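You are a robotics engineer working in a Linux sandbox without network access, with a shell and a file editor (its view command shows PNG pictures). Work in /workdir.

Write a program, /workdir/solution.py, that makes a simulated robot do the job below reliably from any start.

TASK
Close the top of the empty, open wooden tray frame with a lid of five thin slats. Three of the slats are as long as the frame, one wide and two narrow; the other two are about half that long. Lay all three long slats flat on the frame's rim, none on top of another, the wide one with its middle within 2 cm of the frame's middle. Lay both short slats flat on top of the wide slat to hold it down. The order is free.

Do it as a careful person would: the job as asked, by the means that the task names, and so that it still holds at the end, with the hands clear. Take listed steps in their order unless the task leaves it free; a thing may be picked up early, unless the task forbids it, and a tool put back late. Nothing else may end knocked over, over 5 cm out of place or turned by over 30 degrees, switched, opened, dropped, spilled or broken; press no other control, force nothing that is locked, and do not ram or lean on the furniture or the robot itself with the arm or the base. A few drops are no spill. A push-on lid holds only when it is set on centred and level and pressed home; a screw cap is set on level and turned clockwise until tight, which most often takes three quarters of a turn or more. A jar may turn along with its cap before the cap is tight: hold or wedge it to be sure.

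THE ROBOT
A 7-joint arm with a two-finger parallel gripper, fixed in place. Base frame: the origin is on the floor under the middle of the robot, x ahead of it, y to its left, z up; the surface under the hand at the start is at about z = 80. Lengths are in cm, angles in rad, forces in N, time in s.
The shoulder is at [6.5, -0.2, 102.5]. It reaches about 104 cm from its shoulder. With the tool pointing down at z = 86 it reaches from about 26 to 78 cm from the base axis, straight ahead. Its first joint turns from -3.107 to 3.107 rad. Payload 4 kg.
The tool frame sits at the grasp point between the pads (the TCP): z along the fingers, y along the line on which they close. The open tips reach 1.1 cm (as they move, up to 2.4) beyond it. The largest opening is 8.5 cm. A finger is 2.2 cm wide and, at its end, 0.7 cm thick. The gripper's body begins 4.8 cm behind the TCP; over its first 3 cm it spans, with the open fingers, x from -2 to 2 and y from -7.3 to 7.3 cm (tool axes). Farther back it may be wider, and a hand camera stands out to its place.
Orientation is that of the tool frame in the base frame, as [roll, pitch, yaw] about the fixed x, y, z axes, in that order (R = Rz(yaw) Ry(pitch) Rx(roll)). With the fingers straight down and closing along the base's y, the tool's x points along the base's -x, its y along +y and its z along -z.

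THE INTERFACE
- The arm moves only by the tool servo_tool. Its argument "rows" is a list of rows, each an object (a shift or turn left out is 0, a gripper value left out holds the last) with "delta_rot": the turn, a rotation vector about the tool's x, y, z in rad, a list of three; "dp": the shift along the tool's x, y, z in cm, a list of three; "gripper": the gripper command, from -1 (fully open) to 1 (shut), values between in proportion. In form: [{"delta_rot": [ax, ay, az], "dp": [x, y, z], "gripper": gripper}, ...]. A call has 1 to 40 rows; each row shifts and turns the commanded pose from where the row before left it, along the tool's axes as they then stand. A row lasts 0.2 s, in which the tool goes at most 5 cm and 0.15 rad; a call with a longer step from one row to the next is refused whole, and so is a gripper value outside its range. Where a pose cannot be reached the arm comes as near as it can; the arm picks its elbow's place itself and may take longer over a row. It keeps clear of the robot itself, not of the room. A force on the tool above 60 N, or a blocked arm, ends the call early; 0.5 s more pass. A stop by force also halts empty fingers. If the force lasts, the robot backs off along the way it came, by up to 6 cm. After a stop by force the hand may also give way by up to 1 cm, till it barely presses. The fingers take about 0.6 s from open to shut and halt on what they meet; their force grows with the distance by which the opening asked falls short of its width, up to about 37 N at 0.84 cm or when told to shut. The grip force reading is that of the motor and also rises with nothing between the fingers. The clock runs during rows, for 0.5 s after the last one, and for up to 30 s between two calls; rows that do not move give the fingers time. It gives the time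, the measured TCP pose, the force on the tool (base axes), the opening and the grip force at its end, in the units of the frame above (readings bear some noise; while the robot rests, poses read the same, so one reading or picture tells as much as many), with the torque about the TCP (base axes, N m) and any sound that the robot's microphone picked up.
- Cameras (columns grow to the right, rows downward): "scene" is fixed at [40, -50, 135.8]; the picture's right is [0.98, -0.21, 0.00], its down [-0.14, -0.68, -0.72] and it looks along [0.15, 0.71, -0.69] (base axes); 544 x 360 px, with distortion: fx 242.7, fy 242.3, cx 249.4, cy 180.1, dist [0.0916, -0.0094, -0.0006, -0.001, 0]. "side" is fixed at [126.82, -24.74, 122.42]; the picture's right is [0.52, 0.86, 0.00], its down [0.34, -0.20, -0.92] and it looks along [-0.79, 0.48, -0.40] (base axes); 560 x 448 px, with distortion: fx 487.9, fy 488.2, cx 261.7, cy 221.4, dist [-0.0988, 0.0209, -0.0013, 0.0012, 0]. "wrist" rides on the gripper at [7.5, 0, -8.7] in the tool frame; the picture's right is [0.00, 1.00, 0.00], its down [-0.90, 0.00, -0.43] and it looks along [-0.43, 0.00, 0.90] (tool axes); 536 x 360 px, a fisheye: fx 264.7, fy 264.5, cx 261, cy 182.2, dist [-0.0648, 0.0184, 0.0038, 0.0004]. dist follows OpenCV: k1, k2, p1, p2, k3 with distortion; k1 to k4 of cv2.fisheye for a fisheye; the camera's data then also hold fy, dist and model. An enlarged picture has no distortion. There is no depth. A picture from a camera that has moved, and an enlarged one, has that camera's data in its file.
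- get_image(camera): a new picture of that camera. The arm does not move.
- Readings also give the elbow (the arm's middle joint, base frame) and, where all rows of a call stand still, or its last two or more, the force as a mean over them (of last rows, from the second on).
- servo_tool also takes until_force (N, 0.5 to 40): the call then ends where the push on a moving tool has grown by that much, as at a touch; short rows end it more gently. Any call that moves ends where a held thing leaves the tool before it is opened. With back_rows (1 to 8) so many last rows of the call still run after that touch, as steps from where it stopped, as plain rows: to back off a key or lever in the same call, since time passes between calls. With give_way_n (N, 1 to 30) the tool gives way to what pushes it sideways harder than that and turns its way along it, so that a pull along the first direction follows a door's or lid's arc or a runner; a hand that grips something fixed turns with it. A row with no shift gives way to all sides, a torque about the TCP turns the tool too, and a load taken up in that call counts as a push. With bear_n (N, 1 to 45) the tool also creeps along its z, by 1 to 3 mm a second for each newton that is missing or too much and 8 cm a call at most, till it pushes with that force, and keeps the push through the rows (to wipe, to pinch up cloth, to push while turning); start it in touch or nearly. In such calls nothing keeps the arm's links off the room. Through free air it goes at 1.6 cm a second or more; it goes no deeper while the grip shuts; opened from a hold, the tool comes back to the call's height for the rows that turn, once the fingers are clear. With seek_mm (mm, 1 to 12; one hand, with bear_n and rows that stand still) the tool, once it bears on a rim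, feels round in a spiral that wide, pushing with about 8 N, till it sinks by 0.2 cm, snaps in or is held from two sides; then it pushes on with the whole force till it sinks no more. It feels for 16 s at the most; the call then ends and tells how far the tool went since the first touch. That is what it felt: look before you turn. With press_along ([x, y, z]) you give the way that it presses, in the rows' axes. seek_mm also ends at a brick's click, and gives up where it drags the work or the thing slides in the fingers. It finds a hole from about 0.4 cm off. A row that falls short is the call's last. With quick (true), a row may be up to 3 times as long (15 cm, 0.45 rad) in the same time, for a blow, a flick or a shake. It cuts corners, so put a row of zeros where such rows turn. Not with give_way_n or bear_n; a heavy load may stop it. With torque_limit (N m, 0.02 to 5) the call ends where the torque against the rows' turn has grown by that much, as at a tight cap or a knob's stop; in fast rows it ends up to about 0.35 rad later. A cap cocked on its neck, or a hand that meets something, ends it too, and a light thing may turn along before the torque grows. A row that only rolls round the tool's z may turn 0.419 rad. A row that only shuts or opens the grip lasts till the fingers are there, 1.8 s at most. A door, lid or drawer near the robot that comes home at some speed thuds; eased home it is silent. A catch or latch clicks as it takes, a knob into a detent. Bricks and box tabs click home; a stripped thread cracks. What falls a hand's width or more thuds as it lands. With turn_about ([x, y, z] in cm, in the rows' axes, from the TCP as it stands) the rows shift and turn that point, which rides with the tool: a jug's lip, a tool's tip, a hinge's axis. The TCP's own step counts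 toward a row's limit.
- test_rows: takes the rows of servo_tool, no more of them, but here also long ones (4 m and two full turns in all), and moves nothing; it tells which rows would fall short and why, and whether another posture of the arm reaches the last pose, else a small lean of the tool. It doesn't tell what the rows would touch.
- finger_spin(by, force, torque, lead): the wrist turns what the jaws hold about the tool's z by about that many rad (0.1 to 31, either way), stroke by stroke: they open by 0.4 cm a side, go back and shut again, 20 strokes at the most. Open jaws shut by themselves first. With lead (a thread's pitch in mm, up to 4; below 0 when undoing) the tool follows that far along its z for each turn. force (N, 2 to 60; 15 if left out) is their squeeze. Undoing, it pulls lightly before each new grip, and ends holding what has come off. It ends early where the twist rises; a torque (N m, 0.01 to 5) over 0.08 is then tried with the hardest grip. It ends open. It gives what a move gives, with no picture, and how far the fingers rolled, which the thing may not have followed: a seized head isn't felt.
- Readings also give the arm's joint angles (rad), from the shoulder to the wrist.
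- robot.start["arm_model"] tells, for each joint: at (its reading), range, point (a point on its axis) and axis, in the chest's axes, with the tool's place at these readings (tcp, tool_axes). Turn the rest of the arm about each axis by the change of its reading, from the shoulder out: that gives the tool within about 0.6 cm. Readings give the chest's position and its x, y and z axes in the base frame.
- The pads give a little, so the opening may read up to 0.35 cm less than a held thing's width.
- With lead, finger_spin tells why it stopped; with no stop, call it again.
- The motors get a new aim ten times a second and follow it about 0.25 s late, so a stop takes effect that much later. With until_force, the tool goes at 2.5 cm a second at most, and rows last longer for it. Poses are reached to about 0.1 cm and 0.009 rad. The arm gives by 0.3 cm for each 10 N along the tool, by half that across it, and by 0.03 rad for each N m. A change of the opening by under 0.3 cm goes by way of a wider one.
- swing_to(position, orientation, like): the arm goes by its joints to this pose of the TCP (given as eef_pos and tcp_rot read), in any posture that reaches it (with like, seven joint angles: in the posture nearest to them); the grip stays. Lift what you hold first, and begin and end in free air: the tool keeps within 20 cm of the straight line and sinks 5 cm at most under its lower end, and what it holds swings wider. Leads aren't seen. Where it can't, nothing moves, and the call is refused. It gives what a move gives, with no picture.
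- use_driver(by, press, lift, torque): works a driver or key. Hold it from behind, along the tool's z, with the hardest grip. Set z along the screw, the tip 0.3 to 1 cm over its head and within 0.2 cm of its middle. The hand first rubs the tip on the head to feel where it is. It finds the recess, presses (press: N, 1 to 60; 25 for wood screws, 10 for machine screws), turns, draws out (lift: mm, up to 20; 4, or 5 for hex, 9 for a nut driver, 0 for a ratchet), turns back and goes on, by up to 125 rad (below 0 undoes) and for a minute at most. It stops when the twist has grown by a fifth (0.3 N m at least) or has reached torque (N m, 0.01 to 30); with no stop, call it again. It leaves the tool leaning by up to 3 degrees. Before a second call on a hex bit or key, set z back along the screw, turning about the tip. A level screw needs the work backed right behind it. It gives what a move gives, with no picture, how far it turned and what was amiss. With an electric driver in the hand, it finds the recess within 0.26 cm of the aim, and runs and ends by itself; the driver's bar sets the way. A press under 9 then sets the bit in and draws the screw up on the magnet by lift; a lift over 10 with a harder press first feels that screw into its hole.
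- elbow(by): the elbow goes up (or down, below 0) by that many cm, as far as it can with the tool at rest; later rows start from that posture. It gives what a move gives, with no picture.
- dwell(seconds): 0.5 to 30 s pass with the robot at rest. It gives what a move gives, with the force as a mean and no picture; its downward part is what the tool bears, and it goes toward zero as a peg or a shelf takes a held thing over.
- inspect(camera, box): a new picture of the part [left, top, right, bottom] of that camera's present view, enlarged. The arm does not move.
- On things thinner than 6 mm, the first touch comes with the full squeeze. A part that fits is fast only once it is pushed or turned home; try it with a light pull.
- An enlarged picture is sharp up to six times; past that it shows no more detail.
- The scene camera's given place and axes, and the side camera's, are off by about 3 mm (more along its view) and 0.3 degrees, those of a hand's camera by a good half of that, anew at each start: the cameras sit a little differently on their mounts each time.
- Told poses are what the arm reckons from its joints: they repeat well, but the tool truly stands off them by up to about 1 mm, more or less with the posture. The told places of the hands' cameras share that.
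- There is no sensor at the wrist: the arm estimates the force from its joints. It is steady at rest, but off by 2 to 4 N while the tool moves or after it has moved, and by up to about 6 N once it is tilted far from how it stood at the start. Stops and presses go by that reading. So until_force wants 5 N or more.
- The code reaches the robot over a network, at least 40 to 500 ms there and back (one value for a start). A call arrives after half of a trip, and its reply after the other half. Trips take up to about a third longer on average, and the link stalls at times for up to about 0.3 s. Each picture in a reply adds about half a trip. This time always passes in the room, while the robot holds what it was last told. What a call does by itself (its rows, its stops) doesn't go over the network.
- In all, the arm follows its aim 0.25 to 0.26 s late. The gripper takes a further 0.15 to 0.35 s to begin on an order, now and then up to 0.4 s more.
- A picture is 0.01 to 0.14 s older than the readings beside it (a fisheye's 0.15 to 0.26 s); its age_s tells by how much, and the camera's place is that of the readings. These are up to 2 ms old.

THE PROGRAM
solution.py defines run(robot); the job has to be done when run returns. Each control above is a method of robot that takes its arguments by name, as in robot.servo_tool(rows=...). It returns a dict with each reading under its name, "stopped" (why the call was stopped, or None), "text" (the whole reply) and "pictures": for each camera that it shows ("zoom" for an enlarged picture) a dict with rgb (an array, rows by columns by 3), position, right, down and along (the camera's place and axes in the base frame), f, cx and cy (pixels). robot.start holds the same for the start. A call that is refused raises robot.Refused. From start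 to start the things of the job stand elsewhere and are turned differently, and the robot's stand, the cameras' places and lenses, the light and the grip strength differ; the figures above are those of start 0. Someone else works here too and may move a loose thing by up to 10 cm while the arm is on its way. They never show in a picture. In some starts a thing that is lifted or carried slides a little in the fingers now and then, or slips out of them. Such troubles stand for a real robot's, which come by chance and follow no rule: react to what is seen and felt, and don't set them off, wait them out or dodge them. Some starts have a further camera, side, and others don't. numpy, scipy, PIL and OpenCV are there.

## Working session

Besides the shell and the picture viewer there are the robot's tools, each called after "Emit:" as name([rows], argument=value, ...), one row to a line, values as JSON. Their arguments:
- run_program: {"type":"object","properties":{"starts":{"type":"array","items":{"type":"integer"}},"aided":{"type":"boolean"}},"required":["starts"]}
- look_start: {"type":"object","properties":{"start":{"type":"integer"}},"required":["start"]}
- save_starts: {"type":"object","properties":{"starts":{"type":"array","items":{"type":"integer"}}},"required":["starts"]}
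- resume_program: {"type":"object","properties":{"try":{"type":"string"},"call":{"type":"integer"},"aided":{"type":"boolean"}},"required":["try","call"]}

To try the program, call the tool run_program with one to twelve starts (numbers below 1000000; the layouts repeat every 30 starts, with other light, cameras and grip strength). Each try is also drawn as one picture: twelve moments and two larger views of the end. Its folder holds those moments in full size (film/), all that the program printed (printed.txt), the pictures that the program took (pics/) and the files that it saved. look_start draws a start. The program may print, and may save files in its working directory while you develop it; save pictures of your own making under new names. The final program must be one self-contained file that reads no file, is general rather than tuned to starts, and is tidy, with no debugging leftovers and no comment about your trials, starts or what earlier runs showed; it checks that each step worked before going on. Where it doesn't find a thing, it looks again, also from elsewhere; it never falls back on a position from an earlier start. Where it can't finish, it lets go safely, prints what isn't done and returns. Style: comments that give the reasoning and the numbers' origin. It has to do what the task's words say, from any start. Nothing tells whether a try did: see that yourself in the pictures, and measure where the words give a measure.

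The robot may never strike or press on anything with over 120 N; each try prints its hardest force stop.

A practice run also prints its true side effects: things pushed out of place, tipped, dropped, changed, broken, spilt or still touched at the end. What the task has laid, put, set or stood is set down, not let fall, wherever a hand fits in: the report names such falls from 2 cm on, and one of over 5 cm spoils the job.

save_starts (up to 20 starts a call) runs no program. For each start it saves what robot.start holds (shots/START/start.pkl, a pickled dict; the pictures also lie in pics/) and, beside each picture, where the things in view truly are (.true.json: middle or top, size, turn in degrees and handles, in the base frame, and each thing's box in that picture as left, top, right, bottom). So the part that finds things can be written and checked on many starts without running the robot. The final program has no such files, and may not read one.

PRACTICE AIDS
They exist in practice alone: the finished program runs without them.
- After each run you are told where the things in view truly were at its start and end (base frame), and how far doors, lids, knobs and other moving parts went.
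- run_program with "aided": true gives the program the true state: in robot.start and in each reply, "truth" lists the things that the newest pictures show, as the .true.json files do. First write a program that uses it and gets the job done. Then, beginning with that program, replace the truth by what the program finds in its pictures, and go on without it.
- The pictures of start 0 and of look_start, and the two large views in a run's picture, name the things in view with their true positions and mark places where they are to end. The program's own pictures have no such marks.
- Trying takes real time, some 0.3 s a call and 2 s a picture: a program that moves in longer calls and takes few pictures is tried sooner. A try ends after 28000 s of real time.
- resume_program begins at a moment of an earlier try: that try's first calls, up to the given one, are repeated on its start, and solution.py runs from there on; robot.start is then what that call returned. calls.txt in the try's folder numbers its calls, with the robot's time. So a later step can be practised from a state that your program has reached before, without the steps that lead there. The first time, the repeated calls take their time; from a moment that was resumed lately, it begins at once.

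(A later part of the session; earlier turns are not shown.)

View /workdir/v/scene_0.png

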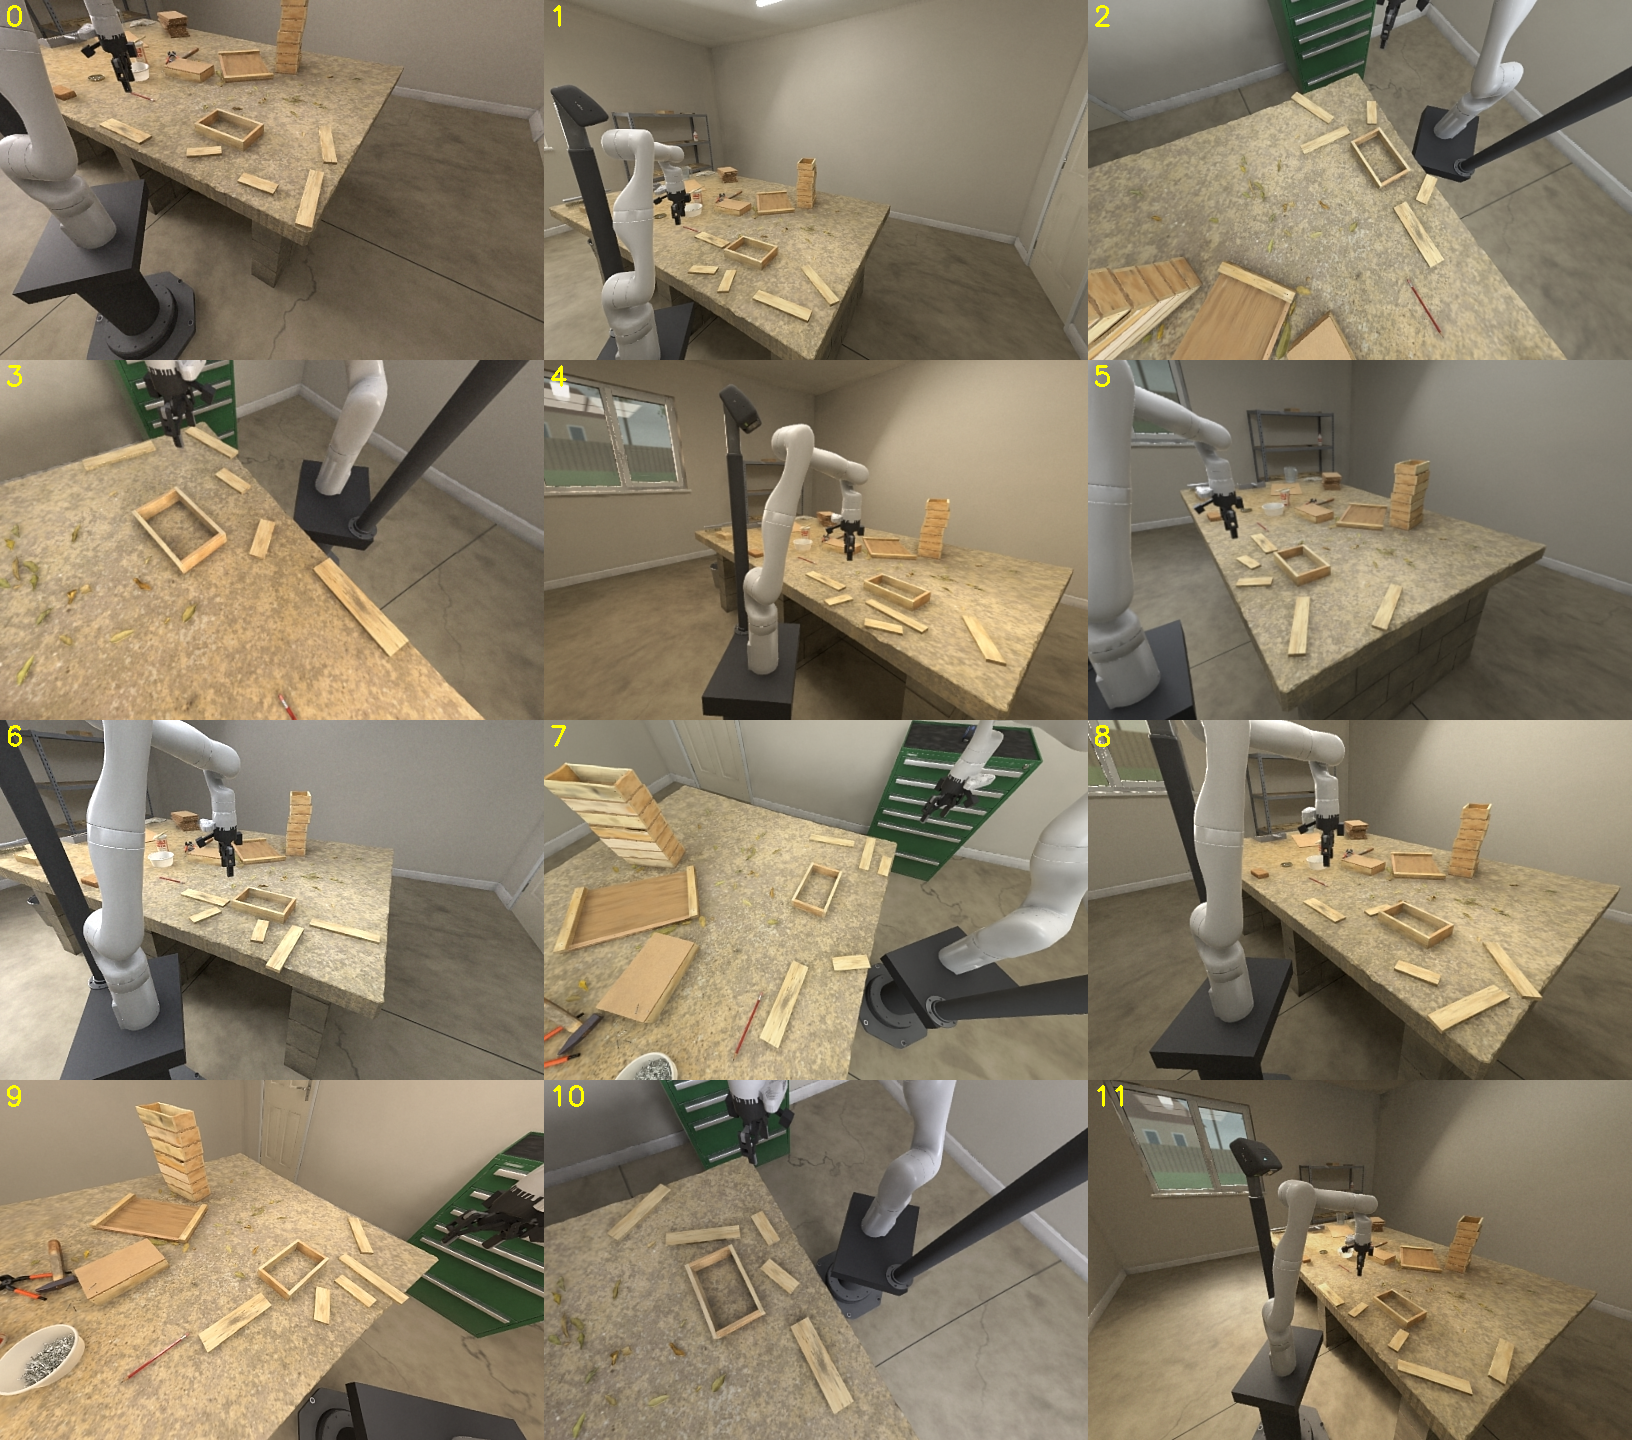

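View /workdir/v/wrist_0.png

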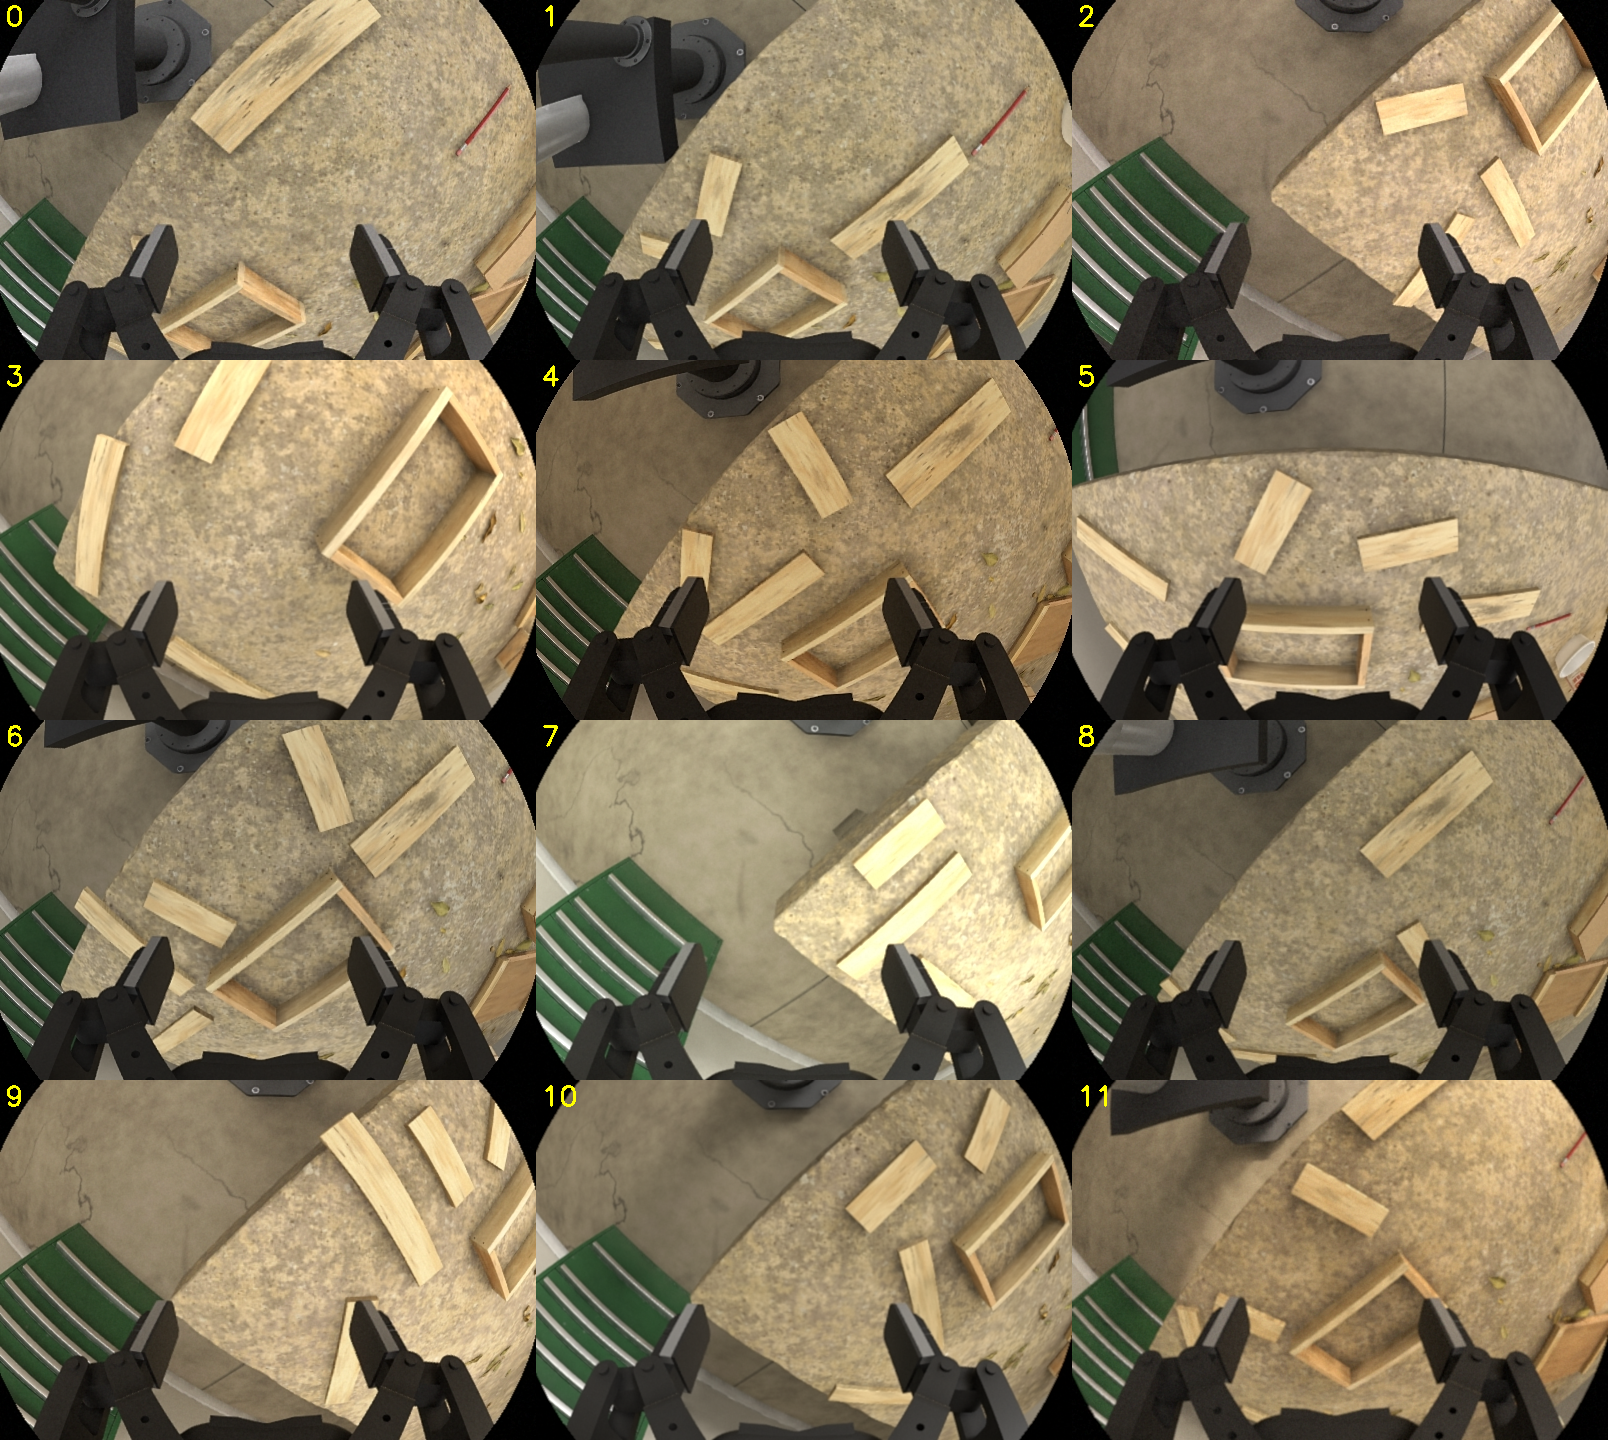

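```bash
cd /workdir; cat > solution.py <<'E'
import numpy as np, pickle, time
from scipy.spatial.transform import Rotation as Rot
def pose(r): return np.array(r['eef_pos']), Rot.from_euler('xyz', r['tcp_rot']).as_matrix()
def tool(yaw, tilt=0.0):
    x=np.array([np.cos(yaw),np.sin(yaw),0]); z=np.array([0,0,-1.0]); y=np.cross(z,x)
    return np.column_stack([x,y,z])@Rot.from_rotvec([0,tilt,0]).as_matrix()
class A:
    def __init__(s,robot): s.r=robot; s.last=robot.start; s.log=[]
    def move(s,p,R,g=None,step=4.0,**kw):
        p0,R0=pose(s.last); p=np.array(p,float)
        rv=Rot.from_matrix(R0.T@R).as_rotvec()
        n=int(max(1,np.ceil(np.linalg.norm(p-p0)/step),np.ceil(np.linalg.norm(rv)/0.14)))
        rows=[]
        for i in range(n):
            Ri=R0@Rot.from_rotvec(rv*i/n).as_matrix()
            row={'dp':(Ri.T@(p-p0)/n).tolist(),'delta_rot':(rv/n).tolist()}
            if g is not None: row['gripper']=g
            rows.append(row)
        t=time.time()
        s.last=s.r.servo_tool(rows=rows,**kw)
        p1,R1=pose(s.last)
        print('move',np.round(p,2),'err',np.round(p1-p,2),np.round(Rot.from_matrix(R1@R.T).as_rotvec(),3),s.last['stopped'],'w',s.last['width'],'F',s.last['wrist_force'],'q',s.last['joint angles'],list(s.last.get('pictures',{})),'t',s.last['time_s'])
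        return s.last
def run(robot):
    a=A(robot)
    print(robot.start.get('truth'))
    r=a.move([40,25,125],tool(np.pi+0.55))
    print(r['text']); print(r.keys())
    r=robot.get_image(camera='wrist'); print(r['text'], r.keys()); print({k:v for k,v in r['pictures']['wrist'].items() if k!='rgb'})
    r=robot.inspect(camera='wrist',box=[130,20,390,220]); print(r['text']); print({k:(v if k!='rgb' else v.shape) for k,v in r['pictures']['zoom'].items()})
    R=tool(np.pi+0.55)
    for g in (-1,-0.6,-0.4,-0.2,0,0.2,0.5,1):
        a.move([30,40,85],R,g)
        a.last=robot.dwell(seconds=0.6)
        a.move([30,40,80],R,g,step=0.25,until_force=6)
        print('TOUCH',g,a.last['width'],a.last['eef_pos'],a.last['wrist_force'])
        r=robot.dwell(seconds=0.6); print(r['eef_pos'],r['wrist_force']); a.last=r
    print(a.last['text'])
    a.move([30,40,95],R,-1)
    R=tool(np.pi)
    for x in (60,70,74,75,76,77,78,79,80):
        a.move([x,0,90],R)
    print(a.last['text'])
    r=robot.test_rows(rows=[{'dp':[-10,0,0]}]); print(r)
    a.move([60,0,100],R)
E
```

```text
(no output)
```

Emit:
run_program(starts=[0], aided=true)

```text
start 0: the program ran to its end; ended at 81 s after 47 calls; force stops 0; side effects: none; picture: runs/003_start0/film.png
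truly, at the start (base frame, cm): long slat middle [85.6, 19.9, 80.6], turned -110.0 degrees; tray frame middle [50.2, 36.1, 82.3], turned 135.0 degrees; long slat middle [68.9, -4.7, 80.6], turned 58.0 degrees; wide slat middle [9.2, 45.1, 80.6], turned 135.0 degrees; short slat middle [54.4, 4.2, 80.6], turned 140.0 degrees; short slat middle [38.9, 24.7, 80.6], turned 175.0 degrees; dry leaf middle [42.3, 59.3, 80.5], turned 71.0 degrees; pencil middle [12.7, 76.4, 80.4], turned 138.0 degrees
truly, at the end (base frame, cm): long slat middle [85.6, 19.9, 80.6], turned -110.0 degrees; tray frame middle [50.2, 36.1, 82.3], turned 135.0 degrees; long slat middle [68.9, -4.7, 80.6], turned 58.0 degrees; wide slat middle [9.2, 45.1, 80.6], turned 135.0 degrees; short slat middle [54.4, 4.2, 80.6], turned 140.0 degrees; short slat middle [38.9, 24.7, 80.6], turned 175.0 degrees; dry leaf middle [79.2, 28.3, 80.2], turned 66.0 degrees
902, 1.765, 3.075] [] t 76.9
move [79.  0. 90.] err [-1.96  0.08 -0.07] [ 0.004 -0.002  0.001] None w 8.51 F [1.0, 1.2, -1.4] q [-0.038, 1.3, -0.934, 0.12, 0.908, 1.766, 3.081] [] t 77.8
move [80.  0. 90.] err [-2.96  0.05 -0.08] [ 0.004 -0.002  0.001] None w 8.51 F [0.9, 1.4, -1.7] q [-0.038, 1.3, -0.934, 0.12, 0.908, 1.766, 3.081] [] t 78.7
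time_s: 78.7
eef_pos: [77.04, 0.05, 89.92]
tcp_rot: [3.138, 0.002, -3.141]
wrist_force: [0.9, 1.4, -1.7]
torque: [-0.34, 0.12, -0.01]
width: 8.51
finger_force: 0.2
joint angles: [-0.038, 1.3, -0.934, 0.12, 0.908, 1.766, 3.081]
elbow: [46.31, -2.31, 114.21]
out of reach, approached as far as the arm can: row 1 (row 1: joint 7 at its end (1 is at the shoulder); short by 3.0 cm and 0.0 rad)
joints allow a turn about the tool's z of: [6.109, 0.0]
chest position: [0.0, 0.0, 102.49]
chest axes: [[1.0, 0.0, 0.0], [0.0, 1.0, 0.0], [0.0, 0.0, 1.0]]
{'stopped': None, 'text': 'would fall short: row 1 (row 1: joint 7 at its end (1 is at the shoulder); short by 10.0 cm and 0.0 rad; no clear posture reaches the last pose from here; it does with the tool turned by [0.0, -0.524, 0.0] rad about the base axes)', 'would fall short': 'row 1 (row 1: joint 7 at its end (1 is at the shoulder); short by 10.0 cm and 0.0 rad; no clear posture reaches the last pose from here; it does with the tool turned by [0.0, -0.524, 0.0] rad about the base axes)', 'truth': [{'name': 'long slat', 'centre': [85.6, 19.9, 80.6], 'size': [23.6, 4.6, 1.2], 'yaw': -110.0, 'tilt': 0, 'foot_top_z': [80.0, 81.2]}, {'name': 'tray frame', 'centre': [50.2, 36.1, 82.3], 'size': [23.6, 15.0, 4.6], 'yaw': 135.0, 'tilt': 0, 'foot_top_z': [80.0, 84.6]}, {'name': 'long slat', 'centre': [68.9, -4.7, 80.6], 'size': [23.6, 4.6, 1.2], 'yaw': 58.0, 'tilt': 0, 'foot_top_z': [80.0, 81.2]}, {'name': 'wide slat', 'centre': [9.2, 45.1, 80.6], 'size': [23.6, 6.0, 1.2], 'yaw': 135.0, 'tilt': 0, 'foot_top_z': [80.0, 81.2]}, {'name': 'short slat', 'centre': [54.4, 4.2, 80.6], 'size': [12.6, 4.6, 1.2], 'yaw': 140.0, 'tilt': 0, 'foot_top_z': [80.0, 81.2]}, {'name': 'short slat', 'centre': [38.9, 24.7, 80.6], 'size': [12.6, 4.6, 1.2], 'yaw': 175.0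, 'tilt': 0, 'foot_top_z': [80.0, 81.2]}, {'name': 'dry leaf', 'centre': [79.2, 28.3, 80.2], 'size': [3.8, 1.4, 0.5], 'yaw': 66.0, 'tilt': 0, 'foot_top_z': [80.0, 80.5]}], 'pictures': {}}
move [ 60.   0. 100.] err [-0.04  0.03  0.06] [-0.    -0.002 -0.002] None w 8.51 F [0.7, 1.1, -1.3] q [-0.492, 0.82, -1.119, 1.175, 0.719, 1.538, 2.653] [] t 81.0
```

```bash
cd /workdir; ls runs/003_start0 runs/003_start0/pics; cut -c1-260 runs/003_start0/printed.txt | grep -v '^move \[30. 40. 85' | tail -n +2 | head -120; cat runs/003_start0/pics/*zoom*.json | cut -c1-600
```

```text
runs/003_start0:
calls.txt
film
film.png
pics
printed.txt
solution.py

runs/003_start0/pics:
000_scene.json
000_scene.png
000_side.json
000_side.png
000_wrist.json
000_wrist.png
002_wrist.json
002_wrist.png
003_zoom.json
003_zoom.png
move [ 40.  25. 125.] err [-0.01  0.05 -0.02] [ 0.002 -0.003  0.004] None w 8.51 F [-1.0, -0.6, -1.4] q [0.616, 0.335, -0.03, 0.784, 0.01, 2.019, 3.054] [] t 3.4
time_s: 3.4
eef_pos: [39.99, 25.05, 124.98]
tcp_rot: [-3.142, 0.004, -2.588]
wrist_force: [-1.0, -0.6, -1.4]
torque: [-0.1, -0.07, 0.01]
width: 8.51
finger_force: 0.2
joint angles: [0.616, 0.335, -0.03, 0.784, 0.01, 2.019, 3.054]
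elbow: [17.61, 7.59, 142.2]
joints allow a turn about the tool's z of: [6.283, 0.0]
chest position: [0.0, 0.0, 102.49]
chest axes: [[1.0, 0.0, 0.0], [0.0, 1.0, 0.0], [0.0, 0.0, 1.0]]
dict_keys(['stopped', 'text', 'time_s', 'eef_pos', 'tcp_rot', 'wrist_force', 'torque', 'width', 'finger_force', 'joint angles', 'elbow', "joints allow a turn about the tool's z of", 'chest position', 'chest axes', 'truth', 'pictures'])
taken dict_keys(['stopped', 'text', 'taken', 'truth', 'pictures'])
{'position': array([ 33.59,  21.06, 133.68]), 'right': array([-0.5247,  0.8513,  0.    ]), 'down': array([0.7675, 0.4731, 0.4325]), 'along': array([ 0.3681,  0.2269, -0.9016]), 'f': 264.7, 'cx': 261.0, 'cy': 182.2, 'fy': 264.5, 'dist': array([-0.0648,  0.0184,
1.53 times; it has an f, cx and cy of its own
{'position': array([ 33.59,  21.06, 133.68]), 'right': array([-5.246e-01,  8.513e-01,  1.000e-04]), 'down': array([0.7676, 0.473 , 0.4326]), 'along': array([ 0.3682,  0.227 , -0.9016]), 'f': 405.7, 'cx': 270.5, 'cy': 403.0, 'age_s': 0.263, 'rgb': (536, 536, 3)
move [30. 40. 80.] err [-0.09 -0.02  1.09] [-0.002  0.002 -0.   ] stopped in row 19: the force on the tool changed by as much as was asked; the commanded pose now lies on the row's line, as far along as the tool got w 8.51 F [-0.4, 0.4, 0.6] q [0.972, 0.667, -
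TOUCH -1 8.51 [29.91, 39.98, 81.09] [-0.4, 0.4, 0.6]
[29.9, 40.0, 81.09] [-0.3, 0.8, 0.2]
move [30. 40. 80.] err [-0.06 -0.02  1.69] [ 0.003 -0.002 -0.001] stopped in row 16: the force on the tool changed by as much as was asked; the commanded pose now lies on the row's line, as far along as the tool got w 6.84 F [-0.7, 1.7, 1.9] q [0.958, 0.654, -
TOUCH -0.6 6.84 [29.94, 39.98, 81.69] [-0.7, 1.7, 1.9]
[29.96, 39.99, 81.69] [-0.7, 1.7, 1.3]
move [30. 40. 80.] err [0.05 0.   1.94] [-0.001  0.002 -0.002] stopped in row 15: the force on the tool changed by as much as was asked; the commanded pose now lies on the row's line, as far along as the tool got w 5.92 F [0.4, 0.8, -0.9] q [0.942, 0.656, -0.1
TOUCH -0.4 5.92 [30.05, 40.0, 81.94] [0.4, 0.8, -0.9]
[30.04, 40.0, 81.94] [0.6, 1.0, -1.5]
move [30. 40. 80.] err [-0.09 -0.02  2.09] [-0.002  0.004 -0.002] stopped in row 14: the force on the tool changed by as much as was asked; the commanded pose now lies on the row's line, as far along as the tool got w 5.13 F [0.6, 1.5, 0.2] q [0.932, 0.654, -0
TOUCH -0.2 5.13 [29.91, 39.98, 82.09] [0.6, 1.5, 0.2]
[29.92, 40.0, 82.09] [0.8, 1.9, -0.1]
move [30. 40. 80.] err [ 0.02 -0.03  2.23] [ 0.001  0.    -0.001] stopped in row 14: the force on the tool changed by as much as was asked; the commanded pose now lies on the row's line, as far along as the tool got w 4.25 F [-0.5, 1.4, -0.7] q [0.922, 0.653, 
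TOUCH 0 4.25 [30.02, 39.97, 82.23] [-0.5, 1.4, -0.7]
[30.03, 40.0, 82.23] [-0.3, 1.7, -1.3]
move [30. 40. 80.] err [-0.05 -0.02  2.31] [-0.001 -0.    -0.   ] stopped in row 13: the force on the tool changed by as much as was asked; the commanded pose now lies on the row's line, as far along as the tool got w 3.43 F [0.7, 1.8, 0.7] q [0.911, 0.651, -0
TOUCH 0.2 3.43 [29.95, 39.98, 82.31] [0.7, 1.8, 0.7]
[29.98, 40.0, 82.31] [0.6, 1.9, -0.4]
move [30. 40. 80.] err [ 0.05 -0.07  2.42] [-0.001 -0.    -0.   ] stopped in row 13: the force on the tool changed by as much as was asked; the commanded pose now lies on the row's line, as far along as the tool got w 2.11 F [0.1, 1.0, 0.8] q [0.901, 0.651, -0
TOUCH 0.5 2.11 [30.05, 39.93, 82.42] [0.1, 1.0, 0.8]
[30.06, 39.96, 82.42] [0.4, 1.4, -0.3]
move [30. 40. 80.] err [-0.1   0.04  2.41] [-0.001 -0.    -0.   ] stopped in row 13: the force on the tool changed by as much as was asked; the commanded pose now lies on the row's line, as far along as the tool got w 0.0 F [0.8, 1.7, 1.0] q [0.895, 0.654, -0.
TOUCH 1 0.0 [29.9, 40.04, 82.41] [0.8, 1.7, 1.0]
[29.93, 40.05, 82.41] [0.9, 1.5, -0.3]
time_s: 65.8
eef_pos: [29.93, 40.05, 82.41]
tcp_rot: [-3.141, 0.0, -2.592]
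wrist_force: [0.9, 1.5, -0.3]
mean force: [0.87, 1.57, -0.14]
torque: [-0.26, 0.34, 0.02]
width: 0.0
finger_force: 26.8
joint angles: [0.894, 0.654, -0.204, 1.742, 0.18, 0.764, 2.503]
elbow: [22.38, 19.52, 135.99]
chest position: [0.0, 0.0, 102.49]
chest axes: [[1.0, 0.0, 0.0], [0.0, 1.0, 0.0], [0.0, 0.0, 1.0]]
move [30. 40. 95.] err [ 0.01 -0.07  0.03] [ 0.007 -0.004  0.002] None w 8.51 F [0.3, 0.7, -1.2] q [0.864, 0.469, -0.243, 1.585, 0.124, 1.096, 2.555] [] t 67.2
move [60.  0. 90.] err [ 0.03 -0.02  0.06] [-0.004 -0.     0.   ] None w 8.51 F [-0.2, 1.3, -2.9] q [-0.223, 0.71, -0.401, 1.368, 0.291, 1.121, 2.923] [] t 70.6
move [70.  0. 90.] err [-0.05  0.06 -0.04] [-0.002  0.009  0.001] None w 8.51 F [0.5, 2.7, 0.8] q [-0.136, 0.955, -0.379, 0.86, 0.314, 1.379, 2.988] [] t 71.9
move [74.  0. 90.] err [ 0.01 -0.03  0.06] [ 0.002 -0.005 -0.   ] None w 8.51 F [-0.4, 0.0, -0.2] q [-0.094, 1.077, -0.368, 0.586, 0.323, 1.508, 3.035] [] t 73.0
move [75.  0. 90.] err [-0.06 -0.01 -0.04] [ 0.002 -0.005 -0.   ] None w 8.51 F [-0.9, 1.0, 0.1] q [-0.079, 1.117, -0.363, 0.496, 0.325, 1.552, 3.051] [] t 73.9
move [76.  0. 90.] err [ 0.09 -0.08  0.06] [-0.006  0.005  0.001] None w 8.51 F [1.2, 2.5, -1.0] q [-0.059, 1.208, -0.482, 0.297, 0.454, 1.674, 3.065] [] t 74.7
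move [77.  0. 90.] err [-0.05  0.07 -0.05] [0.004 0.    0.001] None w 8.51 F [0.9, 1.6, -1.9] q [-0.042, 1.297, -0.932, 0.131, 0.904, 1.765, 3.075] [] t 76.0
move [78.  0. 90.] err [-1.05  0.08 -0.09] [0.004 0.    0.001] None w 8.51 F [1.2, 1.5, -2.0] q [-0.042, 1.297, -0.93, 0.133, 0.902, 1.765, 3.075] [] t 76.9
move [79.  0. 90.] err [-1.96  0.08 -0.07] [ 0.004 -0.002  0.001] None w 8.51 F [1.0, 1.2, -1.4] q [-0.038, 1.3, -0.934, 0.12, 0.908, 1.766, 3.081] [] t 77.8
move [80.  0. 90.] err [-2.96  0.05 -0.08] [ 0.004 -0.002  0.001] None w 8.51 F [0.9, 1.4, -1.7] q [-0.038, 1.3, -0.934, 0.12, 0.908, 1.766, 3.081] [] t 78.7
time_s: 78.7
eef_pos: [77.04, 0.05, 89.92]
tcp_rot: [3.138, 0.002, -3.141]
wrist_force: [0.9, 1.4, -1.7]
torque: [-0.34, 0.12, -0.01]
width: 8.51
finger_force: 0.2
joint angles: [-0.038, 1.3, -0.934, 0.12, 0.908, 1.766, 3.081]
elbow: [46.31, -2.31, 114.21]
out of reach, approached as far as the arm can: row 1 (row 1: joint 7 at its end (1 is at the shoulder); short by 3.0 cm and 0.0 rad)
joints allow a turn about the tool's z of: [6.109, 0.0]
chest position: [0.0, 0.0, 102.49]
chest axes: [[1.0, 0.0, 0.0], [0.0, 1.0, 0.0], [0.0, 0.0, 1.0]]
{'stopped': None, 'text': 'would fall short: row 1 (row 1: joint 7 at its end (1 is at the shoulder); short by 10.0 cm and 0.0 rad; no clear posture reaches the last pose from here; it does with the tool turned by [0.0, -0.524, 0.0] rad about the base axes)', 
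move [ 60.   0. 100.] err [-0.04  0.03  0.06] [-0.    -0.002 -0.002] None w 8.51 F [0.7, 1.1, -1.3] q [-0.492, 0.82, -1.119, 1.175, 0.719, 1.538, 2.653] [] t 81.0
{"position": [33.59, 21.06, 133.68], "right": [-0.5246, 0.8513, 0.0001], "down": [0.7676, 0.473, 0.4326], "along": [0.3682, 0.227, -0.9016], "f": 405.7, "cx": 270.5, "cy": 403.0, "age_s": 0.263}
```

View /workdir/runs/003_start0/pics/002_wrist.png

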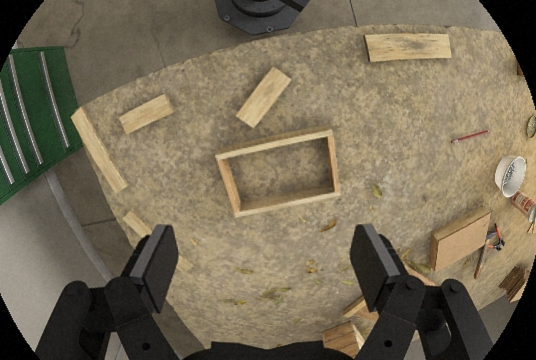

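View /workdir/runs/003_start0/pics/003_zoom.png

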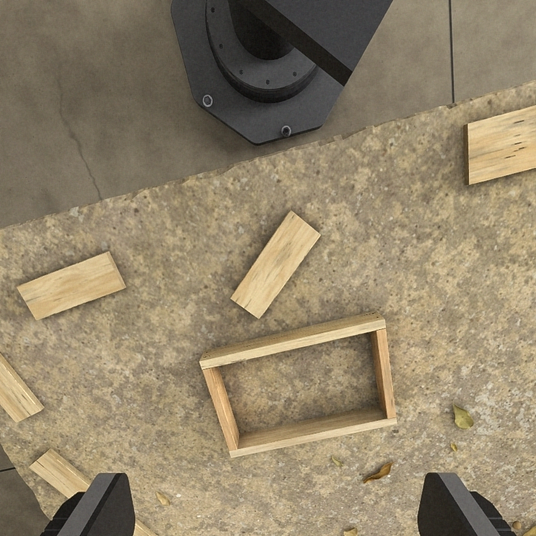

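View /workdir/runs/003_start0/film.png

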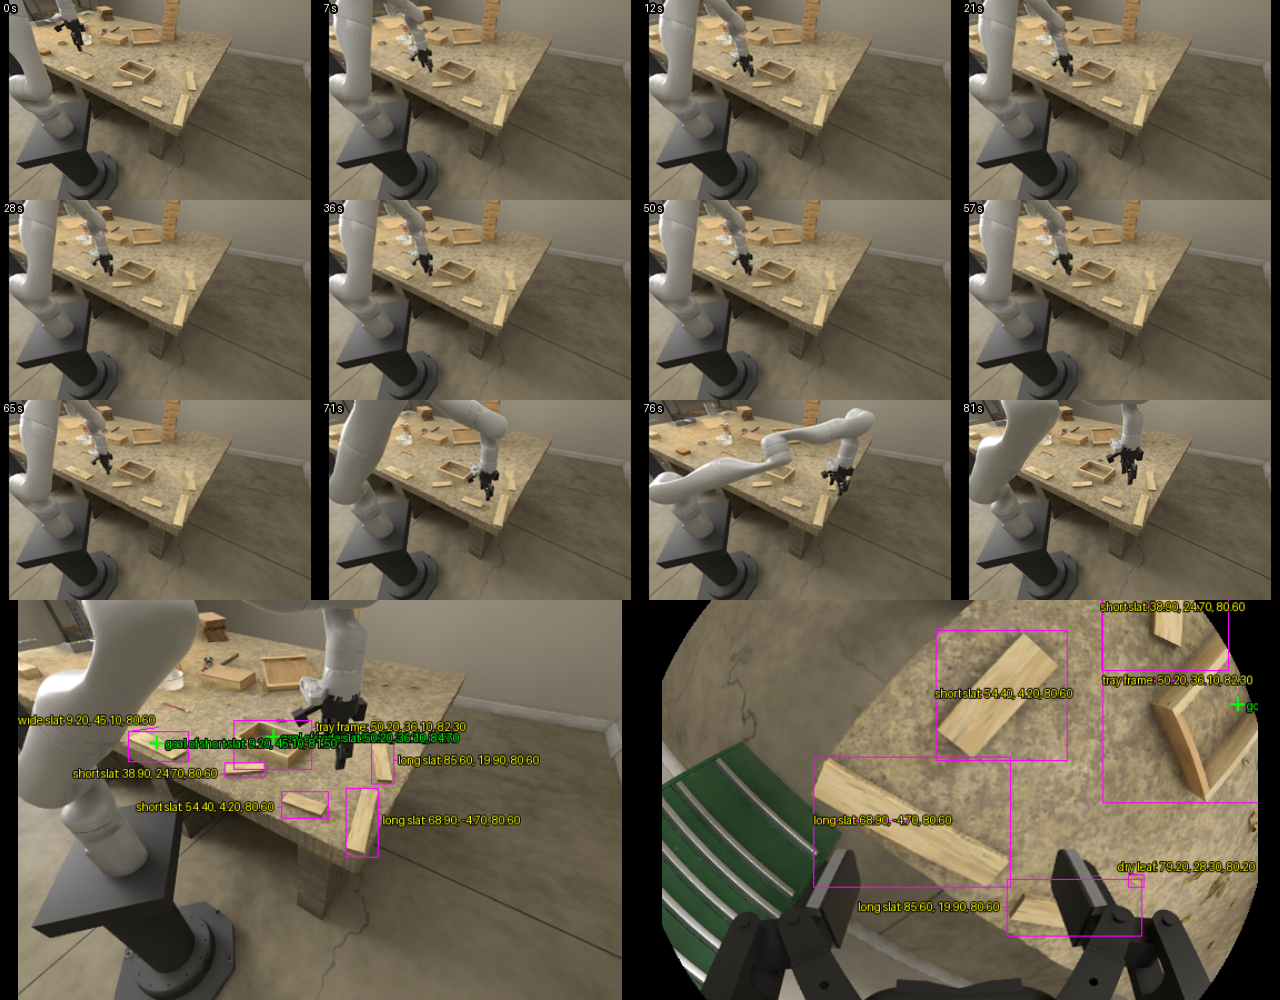

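```bash
cd /workdir; cp solution.py probe1.py; python3 - <<'E'
s=open('probe1.py').read()
s=s[:s.index('def run')]+'''
import cv2
def run(robot):
    a=A(robot)
    cam=robot.start['pictures']['side']
    P=np.array([62,14,112.0])
    d=P-cam['position']; az=np.arctan2(d[1],d[0])
    out=[]
    for k,(yaw,g) in enumerate(((az+np.pi,-1),(az+np.pi,-0.4),(az+np.pi,1),(az+np.pi*1.5,-0.4))):
        R=tool(yaw)
        a.last=robot.swing_to(position=P.tolist(),orientation=Rot.from_matrix(R).as_euler('xyz').tolist(),like=[0.3,0.6,0,1.0,0,1.5,0])
        print(a.last['text'])
        a.move(P,R,g)
        a.last=robot.dwell(seconds=1)
        c=P+[0,0,8]-cam['position']
        u=cam['cx']+cam['f']*c@cam['right']/(c@cam['along']); v=cam['cy']+cam['f']*c@cam['down']/(c@cam['along'])
        z=robot.inspect(camera='side',box=[int(u-80),int(v-80),int(u+80),int(v+80)])['pictures']['zoom']
        im=z['rgb'][:,:,::-1].copy()
        im=(255*(im/255.)**0.6).astype(np.uint8)
        p,Rm=pose(a.last)
        def pr(q):
            c=p+Rm@q-z['position']; return (int(round(z['cx']+z['f']*c@z['right']/(c@z['along']))),int(round(z['cy']+z['f']*c@z['down']/(c@z['along']))))
        for i in range(-12,13):
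            for j in range(-18,4):
                q=np.array([0,i,j]) if k<3 else np.array([i,0,j])
                cv2.circle(im,pr(q),1,(0,0,255) if i%5==0 or j%5==0 else (0,255,255),-1)
        out.append(im)
    cv2.imwrite('hand.png',np.vstack([np.hstack(out[:2]),np.hstack(out[2:])]))
'''
open('solution.py','w').write(s)
E
```

```text
(no output)
```

Emit:
run_program(starts=[0])

```text
start 0: the program crashed; ended at 10 s after 4 calls; force stops 0; side effects: none; picture: runs/004_start0/film.png
truly, at the start (base frame, cm): long slat middle [85.6, 19.9, 80.6], turned -110.0 degrees; tray frame middle [50.2, 36.1, 82.3], turned 135.0 degrees; long slat middle [68.9, -4.7, 80.6], turned 58.0 degrees; wide slat middle [9.2, 45.1, 80.6], turned 135.0 degrees; short slat middle [54.4, 4.2, 80.6], turned 140.0 degrees; short slat middle [38.9, 24.7, 80.6], turned 175.0 degrees; dry leaf middle [42.3, 59.3, 80.5], turned 71.0 degrees; pencil middle [12.7, 76.4, 80.4], turned 138.0 degrees
truly, at the end (base frame, cm): long slat middle [85.6, 19.9, 80.6], turned -110.0 degrees; tray frame middle [50.2, 36.1, 82.3], turned 135.0 degrees; long slat middle [68.9, -4.7, 80.6], turned 58.0 degrees; wide slat middle [9.2, 45.1, 80.6], turned 135.0 degrees; short slat middle [54.4, 4.2, 80.6], turned 140.0 degrees; short slat middle [38.9, 24.7, 80.6], turned 175.0 degrees; dry leaf middle [79.2, 28.3, 80.2], turned 66.0 degrees
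time_s: 7.8
eef_pos: [62.04, 14.0, 111.96]
tcp_rot: [-3.14, 0.004, -0.536]
wrist_force: [-1.9, 2.8, -1.7]
torque: [-0.5, -0.23, -0.13]
width: 8.51
finger_force: 0.2
joint angles: [0.407, 0.73, 0.564, 0.592, -0.386, 1.881, -0.627]
elbow: [32.31, 10.59, 133.6]
chest position: [0.0, 0.0, 102.49]
chest axes: [[1.0, 0.0, 0.0], [0.0, 1.0, 0.0], [0.0, 0.0, 1.0]]
move [ 62.  14. 112.] err [-0.06  0.    0.05] [-0.004 -0.003 -0.004] None w 8.51 F [-1.8, 1.5, -1.8] q [0.417, 0.724, 0.567, 0.602, -0.377, 1.874, -0.634] [] t 8.6
Traceback (most recent call last):
  File "solution.py", line 40, in run
    z=robot.inspect(camera='side',box=[int(u-80),int(v-80),int(u+80),int(v+80)])['pictures']['zoom']
      ~~~~~~~~~~~~~^^^^^^^^^^^^^^^^^^^^^^^^^^^^^^^^^^^^^^^^^^^^^^^^^^^^^^^^^^^^^
Refused: -50 is not a number from 0 to 448
```

```bash
cd /workdir; sed -i 's/P=np.array(\[62,14,112.0\])/P=np.array([62,14,97.0])/' solution.py
```

```text
(no output)
```

Emit:
run_program(starts=[0], aided=true)

```text
start 0: the program ran to its end; ended at 26 s after 16 calls; force stops 0; side effects: none; picture: runs/005_start0/film.png
truly, at the start (base frame, cm): long slat middle [85.6, 19.9, 80.6], turned -110.0 degrees; tray frame middle [50.2, 36.1, 82.3], turned 135.0 degrees; long slat middle [68.9, -4.7, 80.6], turned 58.0 degrees; wide slat middle [9.2, 45.1, 80.6], turned 135.0 degrees; short slat middle [54.4, 4.2, 80.6], turned 140.0 degrees; short slat middle [38.9, 24.7, 80.6], turned 175.0 degrees; dry leaf middle [42.3, 59.3, 80.5], turned 71.0 degrees; pencil middle [12.7, 76.4, 80.4], turned 138.0 degrees
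truly, at the end (base frame, cm): long slat middle [85.6, 19.9, 80.6], turned -110.0 degrees; tray frame middle [50.2, 36.1, 82.3], turned 135.0 degrees; long slat middle [68.9, -4.7, 80.6], turned 58.0 degrees; wide slat middle [9.2, 45.1, 80.6], turned 135.0 degrees; short slat middle [54.4, 4.2, 80.6], turned 140.0 degrees; short slat middle [38.9, 24.7, 80.6], turned 175.0 degrees; dry leaf middle [79.2, 28.3, 80.2], turned 66.0 degrees; dry leaf middle [58.4, 48.3, 80.3], turned 78.0 degrees; dry leaf middle [81.4, 44.3, 80.5], turned 106.0 degrees; dry leaf middle [56.5, 55.4, 80.5], turned -16.0 degrees
time_s: 7.6
eef_pos: [61.95, 13.99, 96.96]
tcp_rot: [-3.138, 0.0, -0.541]
wrist_force: [-1.7, 2.0, -1.3]
torque: [-0.38, -0.18, -0.09]
width: 8.51
finger_force: 0.2
joint angles: [0.492, 0.723, 0.525, 1.112, -0.347, 1.388, -0.557]
elbow: [31.01, 12.69, 133.8]
chest position: [0.0, 0.0, 102.49]
chest axes: [[1.0, 0.0, 0.0], [0.0, 1.0, 0.0], [0.0, 0.0, 1.0]]
move [62. 14. 97.] err [ 0.05 -0.01 -0.01] [-0.006  0.    -0.001] None w 8.51 F [-2.1, 1.5, -1.0] q [0.496, 0.728, 0.529, 1.101, -0.342, 1.396, -0.562] [] t 8.4
time_s: 11.2
eef_pos: [62.05, 13.97, 96.96]
tcp_rot: [-3.138, 0.0, -0.539]
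wrist_force: [-1.5, 1.3, -1.2]
torque: [-0.39, -0.19, 0.02]
width: 8.51
finger_force: 0.1
joint angles: [0.49, 0.726, 0.525, 1.107, -0.347, 1.389, -0.557]
elbow: [31.09, 12.7, 133.8]
chest position: [0.0, 0.0, 102.49]
chest axes: [[1.0, 0.0, 0.0], [0.0, 1.0, 0.0], [0.0, 0.0, 1.0]]
move [62. 14. 97.] err [-0.02  0.02  0.06] [-0.006  0.001 -0.002] None w 6.01 F [-1.4, 0.7, -1.0] q [0.496, 0.726, 0.527, 1.103, -0.34, 1.396, -0.564] [] t 12.5
time_s: 15.2
eef_pos: [61.96, 14.03, 96.99]
tcp_rot: [-3.14, 0.0, -0.539]
wrist_force: [-0.7, 1.1, -1.0]
torque: [-0.31, -0.17, 0.0]
width: 6.05
finger_force: 0.1
joint angles: [0.492, 0.724, 0.525, 1.108, -0.346, 1.391, -0.56]
elbow: [31.09, 12.8, 133.81]
chest position: [0.0, 0.0, 102.49]
chest axes: [[1.0, 0.0, 0.0], [0.0, 1.0, 0.0], [0.0, 0.0, 1.0]]
move [62. 14. 97.] err [ 0.01 -0.04  0.  ] [ 0. -0. -0.] None w 0.0 F [-1.0, 0.9, -1.4] q [0.49, 0.726, 0.525, 1.107, -0.346, 1.393, -0.559] [] t 16.6
time_s: 22.7
eef_pos: [62.0, 13.99, 96.96]
tcp_rot: [3.138, 0.0, 1.029]
wrist_force: [-0.9, 1.0, -1.4]
torque: [-0.27, -0.15, -0.02]
width: 0.0
finger_force: 29.1
joint angles: [0.03, 0.744, -0.463, 1.082, 0.314, 1.379, 0.588]
elbow: [34.29, 0.19, 133.68]
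chest position: [0.0, 0.0, 102.49]
chest axes: [[1.0, 0.0, 0.0], [0.0, 1.0, 0.0], [0.0, 0.0, 1.0]]
move [62. 14. 97.] err [-0.01 -0.01  0.02] [0.    0.006 0.007] None w 5.92 F [0.3, 0.7, -0.7] q [0.03, 0.749, -0.464, 1.07, 0.312, 1.393, 0.599] [] t 24.0
```

```bash
cd /workdir; ls . runs/005_start0
```

```text
.:
mont.py
pics
probe1.py
runs
shots
show.py
solution.py
start0
v

runs/005_start0:
calls.txt
film
film.png
hand.png
pics
printed.txt
solution.py
```

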